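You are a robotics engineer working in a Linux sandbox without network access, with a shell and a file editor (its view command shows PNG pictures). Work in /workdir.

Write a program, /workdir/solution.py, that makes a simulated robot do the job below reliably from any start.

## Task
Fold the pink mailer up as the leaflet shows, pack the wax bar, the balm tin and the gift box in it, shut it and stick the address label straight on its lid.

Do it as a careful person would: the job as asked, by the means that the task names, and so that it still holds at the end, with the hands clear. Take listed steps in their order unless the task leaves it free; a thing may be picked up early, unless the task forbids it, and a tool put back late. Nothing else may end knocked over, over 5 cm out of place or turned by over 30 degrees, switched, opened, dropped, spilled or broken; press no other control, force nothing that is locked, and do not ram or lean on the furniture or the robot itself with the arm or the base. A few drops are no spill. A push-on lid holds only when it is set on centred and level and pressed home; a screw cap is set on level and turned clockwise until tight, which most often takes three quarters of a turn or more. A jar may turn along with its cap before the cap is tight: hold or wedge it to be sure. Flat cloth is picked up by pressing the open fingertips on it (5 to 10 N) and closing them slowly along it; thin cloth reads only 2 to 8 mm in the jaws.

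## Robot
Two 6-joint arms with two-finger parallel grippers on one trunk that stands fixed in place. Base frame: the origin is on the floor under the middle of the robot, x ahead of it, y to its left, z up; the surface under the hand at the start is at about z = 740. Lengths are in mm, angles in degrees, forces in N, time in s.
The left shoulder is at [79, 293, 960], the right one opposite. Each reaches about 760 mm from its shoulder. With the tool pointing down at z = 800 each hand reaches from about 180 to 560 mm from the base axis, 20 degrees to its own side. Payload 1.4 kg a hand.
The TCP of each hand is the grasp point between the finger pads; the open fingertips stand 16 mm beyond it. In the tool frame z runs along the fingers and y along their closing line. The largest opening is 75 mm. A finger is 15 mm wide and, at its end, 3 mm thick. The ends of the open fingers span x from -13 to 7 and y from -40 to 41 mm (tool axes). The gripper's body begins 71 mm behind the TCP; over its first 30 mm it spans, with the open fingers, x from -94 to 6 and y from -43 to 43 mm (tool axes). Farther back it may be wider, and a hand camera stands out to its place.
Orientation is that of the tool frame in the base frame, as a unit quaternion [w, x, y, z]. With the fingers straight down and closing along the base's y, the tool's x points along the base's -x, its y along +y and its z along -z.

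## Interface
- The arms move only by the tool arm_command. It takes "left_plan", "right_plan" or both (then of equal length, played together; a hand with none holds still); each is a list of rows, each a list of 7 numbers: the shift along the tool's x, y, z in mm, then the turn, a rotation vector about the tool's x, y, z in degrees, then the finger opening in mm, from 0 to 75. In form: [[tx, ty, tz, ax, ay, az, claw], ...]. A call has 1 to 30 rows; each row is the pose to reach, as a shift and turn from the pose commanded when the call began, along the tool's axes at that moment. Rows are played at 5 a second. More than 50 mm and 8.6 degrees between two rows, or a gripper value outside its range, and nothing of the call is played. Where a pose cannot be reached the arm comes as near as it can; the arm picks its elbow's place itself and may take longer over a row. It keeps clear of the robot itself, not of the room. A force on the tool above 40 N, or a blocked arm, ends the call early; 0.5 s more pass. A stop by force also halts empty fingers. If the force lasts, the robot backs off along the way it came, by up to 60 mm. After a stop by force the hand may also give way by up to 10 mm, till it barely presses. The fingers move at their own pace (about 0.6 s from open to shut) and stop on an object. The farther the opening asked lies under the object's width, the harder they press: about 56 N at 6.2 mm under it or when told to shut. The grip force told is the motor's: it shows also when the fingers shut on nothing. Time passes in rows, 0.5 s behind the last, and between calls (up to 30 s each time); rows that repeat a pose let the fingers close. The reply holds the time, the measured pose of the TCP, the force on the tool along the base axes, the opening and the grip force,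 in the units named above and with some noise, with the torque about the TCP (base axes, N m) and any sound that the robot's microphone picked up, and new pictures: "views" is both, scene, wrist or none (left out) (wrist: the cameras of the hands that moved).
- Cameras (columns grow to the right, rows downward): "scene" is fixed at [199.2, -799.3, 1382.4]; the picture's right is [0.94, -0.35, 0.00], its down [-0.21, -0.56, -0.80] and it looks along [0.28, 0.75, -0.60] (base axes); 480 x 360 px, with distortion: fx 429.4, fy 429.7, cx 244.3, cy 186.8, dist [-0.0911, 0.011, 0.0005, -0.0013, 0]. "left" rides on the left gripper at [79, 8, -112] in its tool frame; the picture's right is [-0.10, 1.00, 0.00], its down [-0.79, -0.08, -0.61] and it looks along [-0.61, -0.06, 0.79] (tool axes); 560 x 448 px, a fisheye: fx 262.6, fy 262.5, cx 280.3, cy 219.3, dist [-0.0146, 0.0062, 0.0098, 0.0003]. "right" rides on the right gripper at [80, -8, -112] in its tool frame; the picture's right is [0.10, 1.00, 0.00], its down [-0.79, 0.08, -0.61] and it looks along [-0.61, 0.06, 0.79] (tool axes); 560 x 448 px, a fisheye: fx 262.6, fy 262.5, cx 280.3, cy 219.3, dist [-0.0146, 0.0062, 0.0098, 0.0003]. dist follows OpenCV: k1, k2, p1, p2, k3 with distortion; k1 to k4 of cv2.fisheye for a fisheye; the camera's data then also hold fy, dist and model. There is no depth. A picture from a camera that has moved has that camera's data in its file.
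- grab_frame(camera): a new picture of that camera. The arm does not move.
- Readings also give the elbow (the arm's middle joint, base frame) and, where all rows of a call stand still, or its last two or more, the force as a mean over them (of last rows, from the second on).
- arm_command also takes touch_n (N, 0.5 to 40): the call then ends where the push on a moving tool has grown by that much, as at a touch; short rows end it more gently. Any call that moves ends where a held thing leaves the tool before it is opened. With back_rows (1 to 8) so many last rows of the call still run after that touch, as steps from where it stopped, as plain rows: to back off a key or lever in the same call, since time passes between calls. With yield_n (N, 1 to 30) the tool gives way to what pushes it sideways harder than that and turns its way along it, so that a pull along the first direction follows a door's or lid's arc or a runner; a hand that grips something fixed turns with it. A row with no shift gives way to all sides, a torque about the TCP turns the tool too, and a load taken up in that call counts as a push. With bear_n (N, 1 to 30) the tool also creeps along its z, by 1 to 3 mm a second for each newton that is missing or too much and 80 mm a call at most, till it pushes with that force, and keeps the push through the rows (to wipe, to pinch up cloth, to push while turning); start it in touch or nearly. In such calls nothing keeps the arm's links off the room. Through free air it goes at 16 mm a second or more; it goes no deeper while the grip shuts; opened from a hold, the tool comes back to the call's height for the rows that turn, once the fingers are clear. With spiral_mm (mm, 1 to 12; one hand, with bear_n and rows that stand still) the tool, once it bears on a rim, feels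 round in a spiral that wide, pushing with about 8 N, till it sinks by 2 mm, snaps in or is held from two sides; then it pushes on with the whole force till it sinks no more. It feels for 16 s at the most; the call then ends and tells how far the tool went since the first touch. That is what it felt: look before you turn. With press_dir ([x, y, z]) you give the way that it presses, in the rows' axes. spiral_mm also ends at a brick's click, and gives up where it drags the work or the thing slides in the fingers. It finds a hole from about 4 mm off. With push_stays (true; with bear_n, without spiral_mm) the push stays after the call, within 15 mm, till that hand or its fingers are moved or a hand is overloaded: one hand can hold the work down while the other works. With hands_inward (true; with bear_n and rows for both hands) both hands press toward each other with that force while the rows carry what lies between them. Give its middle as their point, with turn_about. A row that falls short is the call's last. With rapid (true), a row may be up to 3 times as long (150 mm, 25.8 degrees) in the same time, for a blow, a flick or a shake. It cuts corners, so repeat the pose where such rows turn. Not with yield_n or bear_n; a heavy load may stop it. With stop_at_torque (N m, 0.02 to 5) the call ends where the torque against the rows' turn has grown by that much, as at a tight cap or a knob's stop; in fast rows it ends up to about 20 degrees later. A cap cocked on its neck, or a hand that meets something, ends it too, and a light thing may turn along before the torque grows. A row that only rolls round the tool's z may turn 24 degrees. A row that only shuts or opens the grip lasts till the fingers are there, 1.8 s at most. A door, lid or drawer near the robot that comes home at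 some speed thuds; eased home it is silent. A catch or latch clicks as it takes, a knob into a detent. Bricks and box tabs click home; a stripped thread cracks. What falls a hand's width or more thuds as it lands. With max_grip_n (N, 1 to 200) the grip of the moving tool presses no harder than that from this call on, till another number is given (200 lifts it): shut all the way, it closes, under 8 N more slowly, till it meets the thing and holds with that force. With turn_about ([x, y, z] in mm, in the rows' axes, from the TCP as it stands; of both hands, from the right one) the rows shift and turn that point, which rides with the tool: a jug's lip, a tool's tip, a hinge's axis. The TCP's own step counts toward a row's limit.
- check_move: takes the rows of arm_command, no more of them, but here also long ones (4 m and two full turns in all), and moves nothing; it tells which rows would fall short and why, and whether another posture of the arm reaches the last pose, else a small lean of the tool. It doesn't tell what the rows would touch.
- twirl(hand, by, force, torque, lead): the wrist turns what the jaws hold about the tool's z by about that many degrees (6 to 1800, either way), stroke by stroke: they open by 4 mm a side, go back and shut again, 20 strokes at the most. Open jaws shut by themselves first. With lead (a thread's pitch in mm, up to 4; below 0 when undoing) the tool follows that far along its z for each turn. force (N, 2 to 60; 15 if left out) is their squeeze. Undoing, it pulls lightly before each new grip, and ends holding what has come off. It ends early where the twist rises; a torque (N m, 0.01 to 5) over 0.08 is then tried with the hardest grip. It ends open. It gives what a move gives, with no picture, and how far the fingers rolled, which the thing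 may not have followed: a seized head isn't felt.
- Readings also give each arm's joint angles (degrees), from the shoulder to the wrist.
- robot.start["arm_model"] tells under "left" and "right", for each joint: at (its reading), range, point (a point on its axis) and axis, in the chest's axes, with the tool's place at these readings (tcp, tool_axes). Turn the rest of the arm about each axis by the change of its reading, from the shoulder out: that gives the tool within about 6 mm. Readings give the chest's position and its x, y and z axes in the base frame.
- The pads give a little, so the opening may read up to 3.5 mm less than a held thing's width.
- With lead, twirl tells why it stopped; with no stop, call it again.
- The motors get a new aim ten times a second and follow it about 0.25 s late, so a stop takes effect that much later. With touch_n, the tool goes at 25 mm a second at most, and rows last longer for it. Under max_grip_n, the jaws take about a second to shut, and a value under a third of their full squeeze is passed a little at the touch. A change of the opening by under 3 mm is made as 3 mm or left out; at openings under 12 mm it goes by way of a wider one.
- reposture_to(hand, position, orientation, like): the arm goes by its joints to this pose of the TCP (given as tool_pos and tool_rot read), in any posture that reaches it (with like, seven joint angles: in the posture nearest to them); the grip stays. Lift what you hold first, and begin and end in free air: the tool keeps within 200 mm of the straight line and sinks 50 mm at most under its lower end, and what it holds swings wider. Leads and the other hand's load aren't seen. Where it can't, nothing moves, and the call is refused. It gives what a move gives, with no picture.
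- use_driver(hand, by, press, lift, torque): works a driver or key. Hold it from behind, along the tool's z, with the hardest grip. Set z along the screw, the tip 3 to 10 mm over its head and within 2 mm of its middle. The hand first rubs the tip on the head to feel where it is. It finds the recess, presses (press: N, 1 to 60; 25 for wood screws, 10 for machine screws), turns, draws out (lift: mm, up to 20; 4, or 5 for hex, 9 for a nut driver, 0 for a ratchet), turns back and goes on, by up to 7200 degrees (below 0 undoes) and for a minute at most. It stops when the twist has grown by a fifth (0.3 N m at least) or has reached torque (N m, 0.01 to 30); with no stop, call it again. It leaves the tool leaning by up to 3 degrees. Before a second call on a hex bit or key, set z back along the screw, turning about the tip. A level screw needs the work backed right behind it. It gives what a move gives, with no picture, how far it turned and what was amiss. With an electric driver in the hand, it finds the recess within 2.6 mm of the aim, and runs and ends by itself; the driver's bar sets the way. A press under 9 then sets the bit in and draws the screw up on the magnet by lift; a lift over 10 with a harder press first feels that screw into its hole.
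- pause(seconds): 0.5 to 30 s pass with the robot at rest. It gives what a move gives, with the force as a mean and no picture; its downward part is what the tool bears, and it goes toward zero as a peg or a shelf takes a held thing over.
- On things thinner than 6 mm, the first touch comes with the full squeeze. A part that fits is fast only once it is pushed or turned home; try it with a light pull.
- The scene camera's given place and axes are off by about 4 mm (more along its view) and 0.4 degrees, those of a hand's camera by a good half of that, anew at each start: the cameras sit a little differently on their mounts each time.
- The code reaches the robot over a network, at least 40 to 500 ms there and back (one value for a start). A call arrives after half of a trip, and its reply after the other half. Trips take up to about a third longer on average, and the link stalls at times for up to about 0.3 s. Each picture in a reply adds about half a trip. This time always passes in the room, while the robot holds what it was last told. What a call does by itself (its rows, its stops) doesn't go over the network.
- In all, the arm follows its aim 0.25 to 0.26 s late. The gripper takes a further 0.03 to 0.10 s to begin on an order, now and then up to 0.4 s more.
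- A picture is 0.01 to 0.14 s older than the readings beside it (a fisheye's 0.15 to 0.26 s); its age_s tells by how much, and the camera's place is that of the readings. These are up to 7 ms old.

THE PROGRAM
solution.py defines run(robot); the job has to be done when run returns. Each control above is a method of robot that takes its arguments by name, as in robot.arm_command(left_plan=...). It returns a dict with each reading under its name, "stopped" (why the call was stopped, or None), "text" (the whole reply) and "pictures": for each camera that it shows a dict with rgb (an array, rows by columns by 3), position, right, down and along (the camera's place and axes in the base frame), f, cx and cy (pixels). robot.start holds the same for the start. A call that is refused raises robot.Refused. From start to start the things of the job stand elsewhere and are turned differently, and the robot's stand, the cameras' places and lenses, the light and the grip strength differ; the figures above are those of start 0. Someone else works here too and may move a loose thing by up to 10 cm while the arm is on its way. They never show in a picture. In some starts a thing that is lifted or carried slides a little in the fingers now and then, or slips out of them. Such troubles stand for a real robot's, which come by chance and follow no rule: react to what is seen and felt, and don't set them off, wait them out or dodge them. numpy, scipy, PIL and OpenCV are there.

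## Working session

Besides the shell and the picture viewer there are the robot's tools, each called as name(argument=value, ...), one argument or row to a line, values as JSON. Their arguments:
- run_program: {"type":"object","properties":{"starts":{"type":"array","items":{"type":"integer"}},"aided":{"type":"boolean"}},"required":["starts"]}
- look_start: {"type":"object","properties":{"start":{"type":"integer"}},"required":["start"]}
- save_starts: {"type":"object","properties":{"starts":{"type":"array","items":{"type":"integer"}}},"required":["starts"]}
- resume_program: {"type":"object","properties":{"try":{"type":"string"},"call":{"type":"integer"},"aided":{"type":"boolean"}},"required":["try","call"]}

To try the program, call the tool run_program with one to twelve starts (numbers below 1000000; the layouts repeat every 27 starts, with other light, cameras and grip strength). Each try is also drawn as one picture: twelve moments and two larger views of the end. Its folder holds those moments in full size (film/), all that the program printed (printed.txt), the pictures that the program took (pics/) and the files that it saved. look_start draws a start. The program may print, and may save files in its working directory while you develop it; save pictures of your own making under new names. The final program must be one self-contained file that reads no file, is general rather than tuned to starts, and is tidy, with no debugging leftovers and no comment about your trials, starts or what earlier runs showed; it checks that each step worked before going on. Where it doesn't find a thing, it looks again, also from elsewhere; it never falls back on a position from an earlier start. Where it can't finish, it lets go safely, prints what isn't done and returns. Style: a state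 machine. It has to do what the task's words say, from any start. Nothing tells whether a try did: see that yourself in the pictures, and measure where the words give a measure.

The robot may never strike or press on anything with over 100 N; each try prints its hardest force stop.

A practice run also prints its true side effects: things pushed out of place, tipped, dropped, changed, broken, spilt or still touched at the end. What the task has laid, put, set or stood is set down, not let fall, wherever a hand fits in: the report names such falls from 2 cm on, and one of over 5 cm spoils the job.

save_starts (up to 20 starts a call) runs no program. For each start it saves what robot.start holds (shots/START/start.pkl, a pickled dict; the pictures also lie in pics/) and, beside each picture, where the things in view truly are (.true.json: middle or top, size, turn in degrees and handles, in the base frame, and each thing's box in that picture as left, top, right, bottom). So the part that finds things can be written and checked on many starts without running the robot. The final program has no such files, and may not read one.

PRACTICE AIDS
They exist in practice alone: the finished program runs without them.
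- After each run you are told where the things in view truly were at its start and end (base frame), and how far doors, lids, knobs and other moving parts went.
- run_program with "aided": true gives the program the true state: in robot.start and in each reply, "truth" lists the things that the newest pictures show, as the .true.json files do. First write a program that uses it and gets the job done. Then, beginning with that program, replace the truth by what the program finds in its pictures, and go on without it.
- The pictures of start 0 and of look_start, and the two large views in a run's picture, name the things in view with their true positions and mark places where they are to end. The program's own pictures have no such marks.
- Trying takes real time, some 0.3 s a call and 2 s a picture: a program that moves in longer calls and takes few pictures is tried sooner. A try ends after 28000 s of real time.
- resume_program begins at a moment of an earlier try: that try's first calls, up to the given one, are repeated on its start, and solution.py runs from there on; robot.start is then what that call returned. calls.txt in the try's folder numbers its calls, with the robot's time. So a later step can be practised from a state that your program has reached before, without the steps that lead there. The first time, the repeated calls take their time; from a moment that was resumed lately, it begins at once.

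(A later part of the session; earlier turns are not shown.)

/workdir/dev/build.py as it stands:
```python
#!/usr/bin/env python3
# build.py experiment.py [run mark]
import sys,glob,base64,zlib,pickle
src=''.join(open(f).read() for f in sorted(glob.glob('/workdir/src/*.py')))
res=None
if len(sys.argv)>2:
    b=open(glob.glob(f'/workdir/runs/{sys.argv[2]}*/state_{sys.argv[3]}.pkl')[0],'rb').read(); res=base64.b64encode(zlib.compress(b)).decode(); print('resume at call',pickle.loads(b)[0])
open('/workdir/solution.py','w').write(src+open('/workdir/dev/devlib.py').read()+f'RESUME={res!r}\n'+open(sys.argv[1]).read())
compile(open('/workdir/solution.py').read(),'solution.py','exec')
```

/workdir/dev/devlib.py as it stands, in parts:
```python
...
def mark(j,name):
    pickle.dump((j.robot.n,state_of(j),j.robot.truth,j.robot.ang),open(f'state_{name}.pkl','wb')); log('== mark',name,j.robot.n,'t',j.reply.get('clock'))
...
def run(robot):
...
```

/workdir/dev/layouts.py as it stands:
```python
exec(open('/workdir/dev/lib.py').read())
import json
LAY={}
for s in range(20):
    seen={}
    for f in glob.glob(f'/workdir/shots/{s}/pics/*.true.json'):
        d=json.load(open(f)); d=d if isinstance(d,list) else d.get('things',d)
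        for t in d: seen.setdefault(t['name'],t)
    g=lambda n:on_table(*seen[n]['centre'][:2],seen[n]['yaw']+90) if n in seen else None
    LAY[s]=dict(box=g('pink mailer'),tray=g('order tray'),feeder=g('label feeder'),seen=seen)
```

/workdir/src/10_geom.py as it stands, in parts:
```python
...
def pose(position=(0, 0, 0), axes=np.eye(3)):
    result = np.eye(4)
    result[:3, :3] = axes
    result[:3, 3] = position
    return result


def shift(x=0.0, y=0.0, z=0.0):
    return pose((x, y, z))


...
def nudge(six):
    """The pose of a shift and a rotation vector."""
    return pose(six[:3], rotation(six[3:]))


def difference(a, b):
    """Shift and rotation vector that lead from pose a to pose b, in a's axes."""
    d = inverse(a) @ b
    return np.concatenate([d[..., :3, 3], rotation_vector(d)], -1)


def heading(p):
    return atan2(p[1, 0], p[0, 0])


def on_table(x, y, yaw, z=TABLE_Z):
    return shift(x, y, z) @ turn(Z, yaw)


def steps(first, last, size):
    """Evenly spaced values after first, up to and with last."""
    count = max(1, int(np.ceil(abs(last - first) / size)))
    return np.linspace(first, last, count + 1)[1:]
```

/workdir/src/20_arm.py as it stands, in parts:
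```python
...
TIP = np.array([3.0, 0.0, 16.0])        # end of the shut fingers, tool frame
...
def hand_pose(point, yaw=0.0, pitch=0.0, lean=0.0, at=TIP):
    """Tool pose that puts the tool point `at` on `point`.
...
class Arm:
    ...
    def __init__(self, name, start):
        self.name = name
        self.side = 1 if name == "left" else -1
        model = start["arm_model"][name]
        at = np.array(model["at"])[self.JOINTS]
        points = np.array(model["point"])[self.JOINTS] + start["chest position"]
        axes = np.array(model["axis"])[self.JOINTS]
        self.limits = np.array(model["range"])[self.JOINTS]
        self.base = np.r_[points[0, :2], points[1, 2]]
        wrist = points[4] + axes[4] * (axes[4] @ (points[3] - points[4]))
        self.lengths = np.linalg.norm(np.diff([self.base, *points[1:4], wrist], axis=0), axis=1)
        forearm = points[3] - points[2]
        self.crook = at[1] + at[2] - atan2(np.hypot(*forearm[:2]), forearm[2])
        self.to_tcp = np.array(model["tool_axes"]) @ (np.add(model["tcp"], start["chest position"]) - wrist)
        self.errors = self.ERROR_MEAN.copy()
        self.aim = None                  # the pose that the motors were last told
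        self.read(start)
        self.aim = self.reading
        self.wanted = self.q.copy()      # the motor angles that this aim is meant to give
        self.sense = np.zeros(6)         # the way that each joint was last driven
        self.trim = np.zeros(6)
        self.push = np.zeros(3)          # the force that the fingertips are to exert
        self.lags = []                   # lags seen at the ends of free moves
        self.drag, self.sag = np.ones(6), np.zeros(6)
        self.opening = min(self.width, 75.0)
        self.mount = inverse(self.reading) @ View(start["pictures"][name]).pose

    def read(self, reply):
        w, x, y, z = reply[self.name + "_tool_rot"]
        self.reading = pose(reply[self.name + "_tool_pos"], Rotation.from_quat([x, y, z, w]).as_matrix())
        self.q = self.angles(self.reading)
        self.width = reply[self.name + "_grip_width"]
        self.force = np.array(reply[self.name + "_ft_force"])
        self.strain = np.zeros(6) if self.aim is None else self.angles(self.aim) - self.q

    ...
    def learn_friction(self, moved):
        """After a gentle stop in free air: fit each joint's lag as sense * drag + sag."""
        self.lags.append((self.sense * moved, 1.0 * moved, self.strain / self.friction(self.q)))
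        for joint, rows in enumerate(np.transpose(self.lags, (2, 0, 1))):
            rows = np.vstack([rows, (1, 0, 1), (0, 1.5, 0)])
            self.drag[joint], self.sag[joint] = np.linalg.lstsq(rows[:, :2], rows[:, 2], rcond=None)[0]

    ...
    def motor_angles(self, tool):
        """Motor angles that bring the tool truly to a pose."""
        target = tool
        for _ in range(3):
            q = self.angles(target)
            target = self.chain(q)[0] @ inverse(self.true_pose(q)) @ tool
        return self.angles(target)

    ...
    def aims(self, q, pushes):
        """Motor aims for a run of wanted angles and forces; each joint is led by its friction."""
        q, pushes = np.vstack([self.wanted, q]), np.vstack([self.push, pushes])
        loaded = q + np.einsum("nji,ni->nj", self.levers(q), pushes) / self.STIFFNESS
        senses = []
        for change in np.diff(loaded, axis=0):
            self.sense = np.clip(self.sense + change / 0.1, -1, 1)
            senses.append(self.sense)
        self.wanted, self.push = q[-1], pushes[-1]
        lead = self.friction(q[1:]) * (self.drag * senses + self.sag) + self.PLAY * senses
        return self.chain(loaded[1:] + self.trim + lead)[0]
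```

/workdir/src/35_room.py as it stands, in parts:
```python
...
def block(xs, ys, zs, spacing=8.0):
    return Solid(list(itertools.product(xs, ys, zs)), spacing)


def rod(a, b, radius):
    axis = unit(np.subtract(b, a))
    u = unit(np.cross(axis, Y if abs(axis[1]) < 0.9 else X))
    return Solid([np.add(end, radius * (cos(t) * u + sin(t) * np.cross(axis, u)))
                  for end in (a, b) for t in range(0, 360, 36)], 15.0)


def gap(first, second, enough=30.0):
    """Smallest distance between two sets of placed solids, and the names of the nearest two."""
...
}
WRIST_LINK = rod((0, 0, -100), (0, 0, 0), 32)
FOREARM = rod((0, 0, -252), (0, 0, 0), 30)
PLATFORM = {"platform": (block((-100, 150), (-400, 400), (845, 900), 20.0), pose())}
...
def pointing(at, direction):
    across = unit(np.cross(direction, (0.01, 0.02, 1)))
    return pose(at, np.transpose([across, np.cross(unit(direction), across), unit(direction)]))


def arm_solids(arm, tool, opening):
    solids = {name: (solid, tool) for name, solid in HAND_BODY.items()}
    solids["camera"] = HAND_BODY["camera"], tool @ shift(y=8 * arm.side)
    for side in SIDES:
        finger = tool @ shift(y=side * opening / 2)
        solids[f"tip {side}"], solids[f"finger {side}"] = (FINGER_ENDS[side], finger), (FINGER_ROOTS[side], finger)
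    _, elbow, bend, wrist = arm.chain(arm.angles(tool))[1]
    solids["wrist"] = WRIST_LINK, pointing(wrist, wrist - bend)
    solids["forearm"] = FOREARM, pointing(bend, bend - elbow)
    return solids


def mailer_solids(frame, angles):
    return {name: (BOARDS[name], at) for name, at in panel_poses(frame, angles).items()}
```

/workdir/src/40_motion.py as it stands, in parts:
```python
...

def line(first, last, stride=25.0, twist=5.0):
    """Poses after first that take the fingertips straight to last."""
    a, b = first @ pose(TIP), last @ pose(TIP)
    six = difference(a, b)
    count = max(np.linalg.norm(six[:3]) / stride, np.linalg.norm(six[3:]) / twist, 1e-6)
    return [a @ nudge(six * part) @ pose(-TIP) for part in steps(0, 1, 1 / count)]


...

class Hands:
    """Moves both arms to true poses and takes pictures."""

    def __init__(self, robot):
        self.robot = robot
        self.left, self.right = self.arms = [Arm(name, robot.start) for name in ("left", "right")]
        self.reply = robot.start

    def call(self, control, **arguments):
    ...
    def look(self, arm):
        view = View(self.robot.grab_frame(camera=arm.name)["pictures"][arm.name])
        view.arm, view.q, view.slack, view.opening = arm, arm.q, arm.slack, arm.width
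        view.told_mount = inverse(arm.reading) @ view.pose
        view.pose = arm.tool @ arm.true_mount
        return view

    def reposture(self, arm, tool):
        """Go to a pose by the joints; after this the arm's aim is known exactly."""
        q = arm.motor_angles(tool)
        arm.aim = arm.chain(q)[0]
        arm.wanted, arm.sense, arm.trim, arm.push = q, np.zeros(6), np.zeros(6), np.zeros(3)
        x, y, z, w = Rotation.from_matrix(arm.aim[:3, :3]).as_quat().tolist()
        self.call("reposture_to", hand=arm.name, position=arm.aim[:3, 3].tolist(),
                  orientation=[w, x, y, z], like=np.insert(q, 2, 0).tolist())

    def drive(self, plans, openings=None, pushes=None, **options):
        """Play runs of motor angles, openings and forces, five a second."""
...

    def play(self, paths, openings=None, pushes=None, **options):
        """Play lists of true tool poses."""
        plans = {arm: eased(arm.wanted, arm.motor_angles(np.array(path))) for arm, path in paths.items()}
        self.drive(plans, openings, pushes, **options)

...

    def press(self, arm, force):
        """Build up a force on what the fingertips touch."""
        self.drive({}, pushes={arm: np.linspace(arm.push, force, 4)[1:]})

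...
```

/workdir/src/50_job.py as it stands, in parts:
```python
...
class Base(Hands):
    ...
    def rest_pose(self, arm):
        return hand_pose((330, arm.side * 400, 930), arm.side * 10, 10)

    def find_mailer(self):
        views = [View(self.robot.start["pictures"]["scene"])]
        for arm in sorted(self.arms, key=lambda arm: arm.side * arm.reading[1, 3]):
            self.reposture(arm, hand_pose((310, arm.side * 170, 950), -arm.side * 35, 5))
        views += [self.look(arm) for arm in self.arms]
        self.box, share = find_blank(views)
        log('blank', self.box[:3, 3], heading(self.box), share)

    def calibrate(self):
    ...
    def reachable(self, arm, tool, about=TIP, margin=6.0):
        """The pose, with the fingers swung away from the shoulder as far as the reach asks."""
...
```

View /workdir/v/a.png

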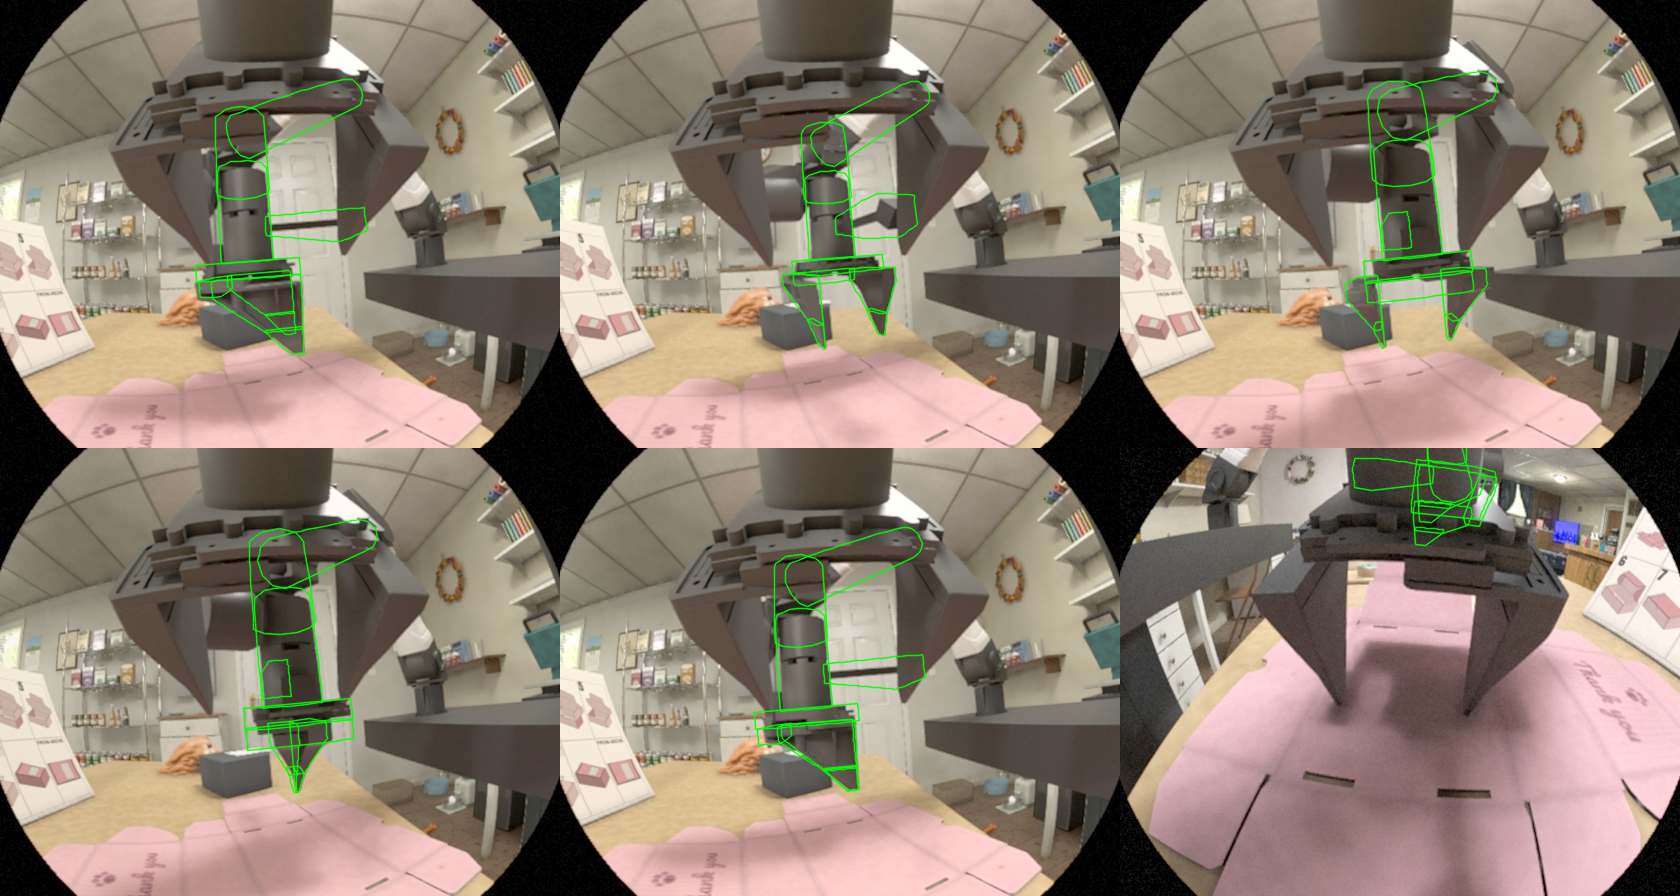

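```bash
cd /workdir && python3 - <<'E'
p='/workdir/src/35_room.py'; s=open(p).read()
s=s.replace('''    solids["forearm"] =''','''    solids["wrist motor"] = WRIST_MOTOR, pointing(wrist, np.cross(wrist - bend, np.cross(Z, wrist - arm.base)))
    solids["forearm"] =''').replace('FOREARM = rod','WRIST_MOTOR = rod((0, 0, 0), (0, 0, 88), 30)\nFOREARM = rod').replace('rod((0, 0, -100), (0, 0, 0), 32)','rod((0, 0, -105), (0, 0, 0), 32)')
open(p,'w').write(s)
p='/workdir/src/40_motion.py'; s=open(p).read()
a=s.index('def line('); b=s.index('class Hands')
s=s[:a]+'''class Stop:
    """A place on a hand's way: its pose, its opening and the force that its fingertips exert."""

    def __init__(self, tool, opening=None, push=(0, 0, 0), angles=None):
        self.tool, self.opening, self.push, self.angles = tool, opening, push, angles or {}


def between(first, last, part):
    """The pose part of the way along the fingertips' straight line."""
    return first @ pose(TIP) @ nudge(difference(first @ pose(TIP), last @ pose(TIP)) * part) @ pose(-TIP)


def eased(run):
    """The rows after the first of a run (rows by arms by values), slowed down toward its end."""
    sizes = np.abs(np.diff(run[..., :6], axis=0) / [1, 1, 1, 2, 2, 2]).max((1, 2)) + 1e-3
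    left, rows = np.r_[np.cumsum(sizes[::-1])[::-1], 0], np.arange(len(run))
    marks = [float(rows[-1])]
    while marks[-1] > 1e-6:
        way = np.interp(marks[-1], rows, left)
        marks.append(max(marks[-1] - 1, np.interp(-(way + 0.15 + np.sqrt(1.2 * way)), -left, rows)))
    return np.apply_along_axis(lambda values: np.interp(marks[-2::-1], rows, values), 0, run)


'''+s[b:]
a=s.index('    def play('); b=s.index('    def press(')
s=s[:a]+'''    def play(self, runs, **options):
        """Play rows of motor angles, opening and force for each arm, with a gentle end."""
        rows = eased(np.stack([[np.r_[arm.wanted, arm.opening, arm.push], *run] for arm, run in runs.items()], 1))
        self.drive(*[{arm: rows[:, i, part] for i, arm in enumerate(runs)} for part in (slice(6), 6, slice(7, 10))],
                   **options)

    def together(self, ways, stride=20.0, twist=5.0, **options):
        """Take hands along straight lines through their stops, in step with each other."""
        runs = {arm: [] for arm in ways}
        last = {arm: (arm.goal, np.r_[arm.opening, arm.push]) for arm in ways}
        for stops in zip(*ways.values()):
            stops = [stop if isinstance(stop, Stop) else Stop(stop) for stop in stops]
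            sixes = [difference(last[arm][0] @ pose(TIP), stop.tool @ pose(TIP)) for arm, stop in zip(ways, stops)]
            size = max(max(np.linalg.norm(six[:3]) / stride, np.linalg.norm(six[3:]) / twist, 1) for six in sixes)
            for arm, stop in zip(ways, stops):
                tool, rest = last[arm]
                last[arm] = stop.tool, np.r_[rest[0] if stop.opening is None else stop.opening, stop.push]
                parts = steps(0, 1, 1 / size)
                angles = arm.motor_angles(np.array([between(tool, stop.tool, part) for part in parts]))
                runs[arm] += list(np.c_[angles, rest + np.outer(parts, last[arm][1] - rest)])
        self.play(runs, **options)

    def move(self, arm, *stops, **options):
        self.together({arm: stops}, **options)

    def swing(self, targets, openings=None):
        """Take hands to poses through free air, by the joints."""
        changes = {arm: arm.motor_angles(tool) - arm.wanted for arm, tool in targets.items()}
        size = np.abs(np.array([*changes.values()]) / [4, 4, 5, 6, 6, 7]).max() + 1e-6
        self.play({arm: [np.r_[arm.wanted + change * part, (openings or {}).get(arm, arm.opening), 0, 0, 0]
                         for part in steps(0, 1, 1 / size)] for arm, change in changes.items()})
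        for arm, change in changes.items():
            arm.learn_friction(np.abs(change) > 4)

'''+s[b:]
s=s.replace('arm.wanted, arm.sense, arm.trim, arm.push = q, np.zeros(6), np.zeros(6), np.zeros(3)','arm.wanted, arm.sense, arm.push = q, np.zeros(6), np.zeros(3)')
open(p,'w').write(s)
p='/workdir/src/20_arm.py'; s=open(p).read()
s=s.replace('        self.trim = np.zeros(6)\n','').replace(' + self.trim','')
open(p,'w').write(s)
E
python3 - <<'E'
exec(open('/workdir/dev/layouts.py').read())
TR=block((-140,140),(-65,65),(0,9)); FE=block((-59,59),(-60,60),(0,75))
for s,l in LAY.items():
    if l['tray'] is None or l['feeder'] is None or l['box'] is None: print(s,'missing',[k for k in l if l[k] is None]); continue
    out=[]
    for x,yaw in ((380,0),(400,0),(420,0),(400,-10),(400,10)):
        ys=np.arange(-220,120,4.)
        g=lambda y,o:gap({k:v for k,v in mailer_solids(on_table(x,y,yaw),{}).items() if 'inner' in k or 'wing' in k},o,300)[0]
        y0=l['box'][1,3]; hi=lo=y0
        for i in range(4): hi+=g(hi,{'t':(TR,l['tray']@shift(z=-30)@np.diag([1,1,8,1]))})-10; lo-=g(lo,{'f':(FE,l['feeder']@shift(z=-30))})-10
        out.append(f'{lo:.0f}..{hi:.0f}')
    print(s,l['box'][:2,3],heading(l['box']).round(),out)
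E
```

```text
0 missing ['feeder']
1 [430. -45.] 16.0 ['-101..-23', '-66..-24', '-67..-25', '-127..-26', '-72..-27']
2 missing ['feeder']
3 [412. -94.] -20.0 ['-127..-66', '-125..-64', '-123..-62', '-125..-65', '-127..-63']
4 missing ['tray', 'feeder']
5 [ 426. -121.] -19.0 ['-176..-49', '-172..-58', '-167..-68', '-197..-65', '-174..-64']
6 missing ['tray', 'feeder']
7 [448. -64.] 16.0 ['-215..-49', '-187..-49', '-147..-49', '-183..-55', '-156..-53']
8 missing ['feeder']
9 missing ['tray', 'feeder']
10 missing ['tray', 'feeder']
11 missing ['tray', 'feeder']
12 missing ['tray', 'feeder']
13 [380. -39.] -10.0 ['-89..12', '-88..13', '-88..14', '-103..10', '-89..11']
14 missing ['tray', 'feeder']
15 [399. -10.] -13.0 ['-8..17', '-5..23', '-4..29', '-53..30', '-7..25']
16 [462. -56.] 20.0 ['-169..15', '-161..15', '-133..14', '-138..11', '-128..11']
17 [418.  46.] 14.0 ['-46..72', '-49..72', '-24..71', '-15..68', '-7..68']
18 missing ['tray', 'feeder']
19 [387.  24.] -14.0 ['-75..52', '-33..51', '-31..50', '-116..49', '-36..48']
```

```bash
cd /workdir && cat > exp/e6.py <<'E'
Job=Base
def experiment(j):
    j.find_mailer(); j.calibrate(); L,R=j.arms
    c=j.box[:3,3]
    j.swing({a:j.reachable(a,hand_pose(c+(70,a.side*330,130),0,10)) for a in j.arms},{L:75,R:75})
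    for a in j.arms: j.look(a)
    j.swing({a:j.rest_pose(a) for a in j.arms}); j.box0=j.box; j.true0=dict(j.robot.truth); mark(j,'cal')
E
python3 dev/build.py exp/e6.py
```

```text
(no output)
```

run_program(
  starts=[13,0,15,16],
  aided=true,
)

```text
start 13: the program ran to its end; ended at 89 s after 42 calls; force stops 0; side effects: none; picture: runs/018_start13/film.png
truly, at the start (base frame, mm): pink mailer middle [380.0, -39.0, 741.0], turned -100.0 degrees; wax bar middle [434.0, 320.0, 753.0], turned -90.0 degrees; pink mailer inside top [384.0, -39.0, 743.0], turned -100.0 degrees; balm tin middle [346.0, 315.0, 753.0], turned -79.0 degrees; gift box middle [522.0, 325.0, 753.0], turned -83.0 degrees; address label middle [439.0, -390.0, 815.0], turned -100.0 degrees; pink mailer left inner wall middle [415.0, 155.0, 741.0], turned to 0.0 degrees (shut 90.0, open 0.0); pink mailer left wall top middle [409.0, 121.0, 741.0], turned to 0.0 degrees (shut 90.0, open 0.0); pink mailer left front ear middle [315.0, 90.0, 741.0], turned to -0.0 degrees (shut 90.0, open 0.0); order tray middle [434.0, 320.0, 744.0], turned -87.0 degrees; pink mailer left outer wall middle [403.0, 85.0, 741.0], turned to -0.0 degrees (shut 90.0, open 0.0); label feeder middle [476.0, -396.0, 777.0], turned -100.0 degrees; pink mailer left back ear middle [487.0, 59.0, 741.0], turned to 0.0 degrees (shut 90.0, open 0.0); pink mailer right inner wall middle [345.0, -233.0, 741.0], turned to 0.0 degrees (shut 90.0, open 0.0); pink mailer front wall middle [293.0, -23.0, 741.0], turned to 0.0 degrees (shut 90.0, open 0.0); pink mailer right wall top middle [351.0, -198.0, 741.0], turned to 0.0 degrees (shut 90.0, open 0.0)
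truly, at the end (base frame, mm): pink mailer middle [380.0, -39.0, 741.0], turned -100.0 degrees; wax bar middle [434.0, 320.0, 753.0], turned -90.0 degrees; pink mailer inside top [384.0, -39.0, 743.0], turned -100.0 degrees; balm tin middle [346.0, 315.0, 753.0], turned -79.0 degrees; gift box middle [522.0, 325.0, 753.0], turned -83.0 degrees; address label middle [439.0, -390.0, 815.0], turned -100.0 degrees; label feeder middle [476.0, -396.0, 777.0], turned -100.0 degrees; order tray middle [434.0, 320.0, 744.0], turned -87.0 degrees; pink mailer right inner wall middle [345.0, -233.0, 741.0], turned to 0.0 degrees (shut 90.0, open 0.0); pink mailer right wall top middle [351.0, -198.0, 741.0], turned to 0.0 degrees (shut 90.0, open 0.0); pink mailer right outer wall middle [358.0, -163.0, 741.0], turned to -0.0 degrees (shut 90.0, open 0.0); pink mailer left inner wall middle [415.0, 155.0, 741.0], turned to 0.0 degrees (shut 90.0, open 0.0); pink mailer right back ear middle [446.0, -168.0, 741.0], turned to 0.0 degrees (shut 90.0, open 0.0); pink mailer right front ear middle [273.0, -136.0, 741.0], turned to -0.0 degrees (shut 90.0, open 0.0); pink mailer left wall top middle [409.0, 121.0, 741.0], turned to 0.0 degrees (shut 90.0, open 0.0); pink mailer left front ear middle [315.0, 90.0, 741.0], turned to -0.0 degrees (shut 90.0, open 0.0)
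truly, parts that move: pink mailer left inner wall turns from 90 (shut) to 0 (open) degrees: 0 at the start, 0 to 0 on the way, 0 at the end; pink mailer left wall top turns from 90 (shut) to 0 (open) degrees: 0 at the start, 0 to 0 on the way, 0 at the end; pink mailer left front ear turns from 90 (shut) to 0 (open) degrees: -0 at the start, -0 to -0 on the way, -0 at the end; pink mailer left outer wall turns from 90 (shut) to 0 (open) degrees: -0 at the start, -0 to -0 on the way, -0 at the end; pink mailer left back ear turns from 90 (shut) to 0 (open) degrees: 0 at the start, 0 to 0 on the way, 0 at the end; pink mailer right inner wall turns from 90 (shut) to 0 (open) degrees: 0 at the start, 0 to 0 on the way, 0 at the end; pink mailer front wall turns from 90 (shut) to 0 (open) degrees: 0 at the start, 0 to 0 on the way, 0 at the end; pink mailer right wall top turns from 90 (shut) to 0 (open) degrees: 0 at the start, 0 to 0 on the way, 0 at the end

start 0: the program ran to its end; ended at 74 s after 42 calls; force stops 0; side effects: none; picture: runs/018_start0/film.png
truly, at the start (base frame, mm): pink mailer middle [362.0, -96.0, 741.0], turned -73.0 degrees; wax bar middle [435.0, 245.0, 753.0], turned -79.0 degrees; pink mailer inside top [366.0, -95.0, 743.0], turned -73.0 degrees; balm tin middle [350.0, 224.0, 753.0], turned -68.0 degrees; gift box middle [521.0, 266.0, 753.0], turned -72.0 degrees; address label middle [431.0, -420.0, 815.0], turned -54.0 degrees; pink mailer left inner wall middle [303.0, 92.0, 741.0], turned to 0.0 degrees (shut 90.0, open 0.0); order tray middle [435.0, 245.0, 744.0], turned -76.0 degrees; pink mailer left wall top middle [313.0, 58.0, 741.0], turned to 0.0 degrees (shut 90.0, open 0.0); pink mailer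 front wall middle [277.0, -123.0, 741.0], turned to 0.0 degrees (shut 90.0, open 0.0); pink mailer left back ear middle [411.0, 40.0, 741.0], turned to 0.0 degrees (shut 90.0, open 0.0); pink mailer left outer wall middle [324.0, 24.0, 741.0], turned to -0.0 degrees (shut 90.0, open 0.0); pink mailer right front ear middle [313.0, -232.0, 741.0], turned to -0.0 degrees (shut 90.0, open 0.0); pink mailer right outer wall middle [400.0, -216.0, 741.0], turned to -0.0 degrees (shut 90.0, open 0.0); pink mailer left lid wing middle [499.0, 58.0, 741.0], turned to 0.0 degrees (shut 90.0, open 0.0); pink mailer right wall top middle [410.0, -251.0, 741.0], turned to 0.0 degrees (shut 90.0, open 0.0)
truly, at the end (base frame, mm): pink mailer middle [362.0, -96.0, 741.0], turned -73.0 degrees; wax bar middle [435.0, 245.0, 753.0], turned -79.0 degrees; pink mailer inside top [366.0, -95.0, 743.0], turned -73.0 degrees; balm tin middle [350.0, 224.0, 753.0], turned -68.0 degrees; gift box middle [521.0, 266.0, 753.0], turned -72.0 degrees; address label middle [431.0, -420.0, 815.0], turned -54.0 degrees; label feeder middle [461.0, -397.0, 777.0], turned -54.0 degrees; pink mailer right inner wall middle [421.0, -284.0, 741.0], turned to 0.0 degrees (shut 90.0, open 0.0); pink mailer right wall top middle [410.0, -251.0, 741.0], turned to 0.0 degrees (shut 90.0, open 0.0); pink mailer right front ear middle [313.0, -232.0, 741.0], turned to -0.0 degrees (shut 90.0, open 0.0); order tray middle [435.0, 245.0, 744.0], turned -76.0 degrees; pink mailer right outer wall middle [400.0, -216.0, 741.0], turned to -0.0 degrees (shut 90.0, open 0.0); pink mailer right back ear middle [480.0, -180.0, 741.0], turned to 0.0 degrees (shut 90.0, open 0.0); pink mailer front wall middle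 [277.0, -123.0, 741.0], turned to 0.0 degrees (shut 90.0, open 0.0); pink mailer left inner wall middle [303.0, 92.0, 741.0], turned to 0.0 degrees (shut 90.0, open 0.0); orange t-shirt middle [611.0, -619.0, 770.0], its own corners (two of the hem, then the upper outer ends) [[623.0, -651.0, 749.0], [630.0, -625.0, 741.0], [698.0, -561.0, 741.0], [512.0, -646.0, 742.0]], the middle of its top edge [595.0, -575.0, 742.0], 22% lying open
truly, parts that move: pink mailer left inner wall turns from 90 (shut) to 0 (open) degrees: 0 at the start, 0 to 0 on the way, 0 at the end; pink mailer left wall top turns from 90 (shut) to 0 (open) degrees: 0 at the start, 0 to 0 on the way, 0 at the end; pink mailer front wall turns from 90 (shut) to 0 (open) degrees: 0 at the start, 0 to 0 on the way, 0 at the end; pink mailer left back ear turns from 90 (shut) to 0 (open) degrees: 0 at the start, 0 to 0 on the way, 0 at the end; pink mailer left outer wall turns from 90 (shut) to 0 (open) degrees: -0 at the start, -0 to -0 on the way, -0 at the end; pink mailer right front ear turns from 90 (shut) to 0 (open) degrees: -0 at the start, -0 to -0 on the way, -0 at the end; pink mailer right outer wall turns from 90 (shut) to 0 (open) degrees: -0 at the start, -0 to -0 on the way, -0 at the end; pink mailer left lid wing turns from 90 (shut) to 0 (open) degrees: 0 at the start, 0 to 0 on the way, 0 at the end

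start 15: the program ran to its end; ended at 75 s after 42 calls; force stops 0; side effects: none; picture: runs/018_start15/film.png
truly, at the start (base frame, mm): pink mailer middle [399.0, -10.0, 741.0], turned -103.0 degrees; wax bar middle [441.0, 357.0, 753.0], turned -76.0 degrees; pink mailer inside top [403.0, -10.0, 743.0], turned -103.0 degrees; balm tin middle [357.0, 331.0, 753.0], turned -65.0 degrees; gift box middle [525.0, 384.0, 753.0], turned -69.0 degrees; address label middle [439.0, -307.0, 815.0], turned -110.0 degrees; pink mailer left inner wall middle [443.0, 183.0, 741.0], turned to 0.0 degrees (shut 90.0, open 0.0); pink mailer left front ear middle [339.0, 122.0, 741.0], turned to -0.0 degrees (shut 90.0, open 0.0); pink mailer left wall top middle [435.0, 148.0, 741.0], turned to 0.0 degrees (shut 90.0, open 0.0); pink mailer left outer wall middle [427.0, 113.0, 741.0], turned to -0.0 degrees (shut 90.0, open 0.0); order tray middle [441.0, 357.0, 744.0], turned -73.0 degrees; label feeder middle [475.0, -320.0, 777.0], turned -110.0 degrees; pink mailer left back ear middle [510.0, 83.0, 741.0], turned to 0.0 degrees (shut 90.0, open 0.0); pink mailer front wall middle [313.0, 10.0, 741.0], turned to 0.0 degrees (shut 90.0, open 0.0); pink mailer right inner wall middle [356.0, -202.0, 741.0], turned to 0.0 degrees (shut 90.0, open 0.0); pink mailer right wall top middle [363.0, -167.0, 741.0], turned to 0.0 degrees (shut 90.0, open 0.0)
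truly, at the end (base frame, mm): pink mailer middle [399.0, -10.0, 741.0], turned -103.0 degrees; wax bar middle [441.0, 357.0, 753.0], turned -76.0 degrees; pink mailer inside top [403.0, -10.0, 743.0], turned -103.0 degrees; balm tin middle [357.0, 331.0, 753.0], turned -65.0 degrees; gift box middle [525.0, 384.0, 753.0], turned -69.0 degrees; address label middle [439.0, -307.0, 815.0], turned -110.0 degrees; order tray middle [441.0, 357.0, 744.0], turned -73.0 degrees; label feeder middle [475.0, -320.0, 777.0], turned -110.0 degrees; pink mailer right inner wall middle [356.0, -202.0, 741.0], turned to 0.0 degrees (shut 90.0, open 0.0); pink mailer right wall top middle [363.0, -167.0, 741.0], turned to 0.0 degrees (shut 90.0, open 0.0); pink mailer left inner wall middle [443.0, 183.0, 741.0], turned to 0.0 degrees (shut 90.0, open 0.0); pink mailer right outer wall middle [371.0, -132.0, 741.0], turned to -0.0 degrees (shut 90.0, open 0.0); pink mailer left wall top middle [435.0, 148.0, 741.0], turned to 0.0 degrees (shut 90.0, open 0.0); pink mailer left front ear middle [339.0, 122.0, 741.0], turned to -0.0 degrees (shut 90.0, open 0.0); orange t-shirt middle [611.0, -519.0, 770.0], its own corners (two of the hem, then the upper outer ends) [[623.0, -551.0, 749.0], [629.0, -525.0, 741.0], [698.0, -461.0, 741.0], [512.0, -546.0, 742.0]], the middle of its top edge [595.0, -476.0, 742.0], 22% lying open; pink mailer right back ear middle [459.0, -141.0, 741.0], turned to 0.0 degrees (shut 90.0, open 0.0)
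truly, parts that move: pink mailer left inner wall turns from 90 (shut) to 0 (open) degrees: 0 at the start, 0 to 0 on the way, 0 at the end; pink mailer left front ear turns from 90 (shut) to 0 (open) degrees: -0 at the start, -0 to -0 on the way, -0 at the end; pink mailer left wall top turns from 90 (shut) to 0 (open) degrees: 0 at the start, 0 to 0 on the way, 0 at the end; pink mailer left outer wall turns from 90 (shut) to 0 (open) degrees: -0 at the start, -0 to -0 on the way, -0 at the end; pink mailer left back ear turns from 90 (shut) to 0 (open) degrees: 0 at the start, 0 to 0 on the way, 0 at the end; pink mailer front wall turns from 90 (shut) to 0 (open) degrees: 0 at the start, 0 to 0 on the way, 0 at the end; pink mailer right inner wall turns from 90 (shut) to 0 (open) degrees: 0 at the start, 0 to 0 on the way, 0 at the end; pink mailer right wall top turns from 90 (shut) to 0 (open) degrees: 0 at the start, 0 to 0 on the way, 0 at the end

start 16: the program ran to its end; ended at 77 s after 42 calls; force stops 0; side effects: none; picture: runs/018_start16/film.png
truly, at the start (base frame, mm): pink mailer middle [462.0, -56.0, 741.0], turned -70.0 degrees; wax bar middle [532.0, 314.0, 753.0], turned -95.0 degrees; pink mailer inside top [466.0, -55.0, 743.0], turned -70.0 degrees; balm tin middle [444.0, 316.0, 753.0], turned -84.0 degrees; gift box middle [620.0, 311.0, 753.0], turned -88.0 degrees; address label middle [535.0, -400.0, 815.0], turned -69.0 degrees; label feeder middle [570.0, -387.0, 777.0], turned -69.0 degrees; pink mailer right front ear middle [421.0, -195.0, 741.0], turned to -0.0 degrees (shut 90.0, open 0.0); pink mailer right inner wall middle [531.0, -241.0, 741.0], turned to 0.0 degrees (shut 90.0, open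 0.0); pink mailer right wall top middle [519.0, -208.0, 741.0], turned to 0.0 degrees (shut 90.0, open 0.0); order tray middle [532.0, 314.0, 744.0], turned -92.0 degrees; pink mailer right outer wall middle [506.0, -174.0, 741.0], turned to -0.0 degrees (shut 90.0, open 0.0); pink mailer front wall middle [379.0, -87.0, 741.0], turned to 0.0 degrees (shut 90.0, open 0.0)
truly, at the end (base frame, mm): pink mailer middle [462.0, -56.0, 741.0], turned -70.0 degrees; wax bar middle [532.0, 314.0, 753.0], turned -95.0 degrees; pink mailer inside top [466.0, -55.0, 743.0], turned -70.0 degrees; balm tin middle [444.0, 316.0, 753.0], turned -84.0 degrees; gift box middle [620.0, 311.0, 753.0], turned -88.0 degrees; address label middle [535.0, -400.0, 815.0], turned -69.0 degrees; label feeder middle [570.0, -387.0, 777.0], turned -69.0 degrees; order tray middle [532.0, 314.0, 744.0], turned -92.0 degrees; pink mailer right front ear middle [421.0, -195.0, 741.0], turned to -0.0 degrees (shut 90.0, open 0.0); pink mailer right inner wall middle [531.0, -241.0, 741.0], turned to 0.0 degrees (shut 90.0, open 0.0); pink mailer right wall top middle [519.0, -208.0, 741.0], turned to 0.0 degrees (shut 90.0, open 0.0); pink mailer left inner wall middle [393.0, 128.0, 741.0], turned to 0.0 degrees (shut 90.0, open 0.0); pink mailer right outer wall middle [506.0, -174.0, 741.0], turned to -0.0 degrees (shut 90.0, open 0.0); pink mailer left wall top middle [406.0, 95.0, 741.0], turned to 0.0 degrees (shut 90.0, open 0.0); pink mailer front wall middle [379.0, -87.0, 741.0], turned to 0.0 degrees (shut 90.0, open 0.0); pink mailer left outer wall middle [418.0, 62.0, 741.0], turned to -0.0 degrees (shut 90.0, open 0.0)
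truly, parts that move: pink mailer right front ear turns from 90 (shut) to 0 (open) degrees: -0 at the start, -0 to -0 on the way, -0 at the end; pink mailer right inner wall turns from 90 (shut) to 0 (open) degrees: 0 at the start, 0 to 0 on the way, 0 at the end; pink mailer right wall top turns from 90 (shut) to 0 (open) degrees: 0 at the start, 0 to 0 on the way, 0 at the end; pink mailer right outer wall turns from 90 (shut) to 0 (open) degrees: -0 at the start, -0 to -0 on the way, -0 at the end; pink mailer front wall turns from 90 (shut) to 0 (open) degrees: 0 at the start, 0 to 0 on the way, 0 at the end; pink mailer left front ear turns from 90 (shut) to 0 (open) degrees: -0 at the start, -0 to -0 on the way, -0 at the end; pink mailer left outer wall turns from 90 (shut) to 0 (open) degrees: -0 at the start, -0 to -0 on the way, -0 at the end; pink mailer right back ear turns from 90 (shut) to 0 (open) degrees: 0 at the start, 0 to 0 on the way, 0 at the end
```

```bash
cd /workdir; for d in runs/018*; do echo $d; cut -c1-150 $d/log.txt | grep -v '^\['; done
```

```text
runs/018_start0
blank [ 370. -100.  740.] 18.0 0.93
calibrated 16 0.9 [353.4 -96.4 740. ] 17.16
== mark cal 42 t 74.2
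real 62.13 cpu 4.08 pics 20
runs/018_start13
blank [380. -35. 740.] -9.0 0.82
calibrated 16 1.1 [381.9 -35.  740. ] -10.14
== mark cal 42 t 88.8
real 71.06 cpu 3.81 pics 20
runs/018_start15
blank [395.   0. 740.] -12.0 0.83
calibrated 16 0.99 [406.9 -10.8 740. ] -12.98
== mark cal 42 t 74.8
real 63.32 cpu 4.07 pics 20
runs/018_start16
blank [460. -45. 740.] 21.0 0.89
calibrated 16 0.86 [462.3 -54.  740. ] 20.55
== mark cal 42 t 77.1
real 65.03 cpu 4.08 pics 20
```

```bash
cd /workdir && sed -n '/^def experiment/,$p' runs/014_start13/solution.py; cut -c1-150 runs/014_start13/log.txt
```

```text
def experiment(j):
    L,R=j.arms
    B=j.box; H=lambda *a,**k:B@hand_pose(*a,**k); V=lambda *v:B[:3,:3]@v
    j.swing({R:H((0,-30,30),90,20)},{R:70}); j.move(R,H((0,-30,0),90,20)); j.press(R,-12*Z); mark(j,'hold')
    P=lambda y,z,yaw=-8,pitch=0,lean=-5,at=(-5,20,16):H((5,y,z),yaw,pitch,lean,at=at)
    j.swing({L:P(237,20)},{L:40})
    j.move(L,P(236,-1),stride=10); j.move(L,P(227,-1),push=V(0,-1,0),stride=4); j.press(L,V(0,-4,-1)); show(j,'pushed','left')
    for a in ((226,10),(225,18,-8,30),(225,18,8,30),(224,22,8,30,-25),(222,30,8,30,-45)):
        j.move(L,P(*a),push=V(0,-4,0),stride=4); show(j,a)
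    show(j,'','left right')
    for a in ((217,45,8,20,-45),(210,60,8,10,-45),(195,80,8,0,-45)):
        j.move(L,P(*a),push=V(0,-3,-1.5),stride=4); show(j,a)
    show(j,'','left right'); mark(j,'under')
== mark hold 42 t 92.2
[47] pushed [380.0, -39.0, 741.0] -10.0 0  | l [ -6.9 206.9   0.6] [-1.2 -1.4 -0.2] F [-3.2  4.4  2.3] w40.3 r [ -2.5 -31.8   0.6] [-2.5 -1.9  0.6] F 
[48] (226, 10) [380.0, -39.0, 741.0] -10.0 0 LO=3 LT=2 LI=2 | l [ -7.2 206.4  13.6] [-1.5 -1.   1.8] F [ 0.1  3.9 -0.8] w40.3
[49] (225, 18, -8, 30) [380.0, -39.0, 741.0] -10.0 0 LO=5 LT=4 LI=4 | l [ -6.6 205.2  16.1] [-1.1 -1.2  0.5] F [ 0.7  4.8 -1. ] w40.3
[50] (225, 18, 8, 30) [380.0, -39.0, 741.0] -10.0 0 LO=4 LT=5 LI=4 | l [ -0.8 204.2  14.7] [-0.8  0.  -0.8] F [-1.1  4.5  1.6] w40.3
[51] (224, 22, 8, 30, -25) [380.0, -39.0, 741.0] -10.0 0 LO=6 LT=5 LI=4 | l [ -4.5 204.2  24.9] [-1.  -0.3 -0.4] F [0.2 2.5 1.4] w40.3
[52] (222, 30, 8, 30, -45) [380.0, -39.0, 741.0] -10.0 0 LO=9 LT=6 LI=6 | l [-10.2 202.5  38.9] [-3.3 -3.6  0.6] F [-0.6  0.5  0.8] w40.1
[54]  [380.0, -39.0, 741.0] -10.0 0 LO=9 LT=6 LI=6 |
[55] (217, 45, 8, 20, -45) [380.0, -39.0, 741.0] -10.0 0 LO=13 LT=8 LI=7 | l [ -9.  199.1  51.4] [-3.7 -2.2 -4.2] F [-0.5  1.3 -0.8] w40.1
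[56] (210, 60, 8, 10, -45) [380.0, -39.0, 741.0] -10.0 0 LO=17 LT=10 LI=9 | l [ -7.6 192.4  67.7] [-4.3 -2.1 -4.9] F [-1.9  1.6  0.3] w40.1
[57] (195, 80, 8, 0, -45) [380.0, -39.0, 741.0] -10.0 0 LO=29 LT=10 LI=9 | l [ -3.8 177.1  88.3] [-2.8 -2.8 -5.9] F [-2.8 -0.6 -0.8] w40.1
[59]  [380.0, -39.0, 741.0] -10.0 0 LO=29 LT=10 LI=9 |
== mark under 59 t 122.8
real 58.47 cpu 0.48 pics 5
```

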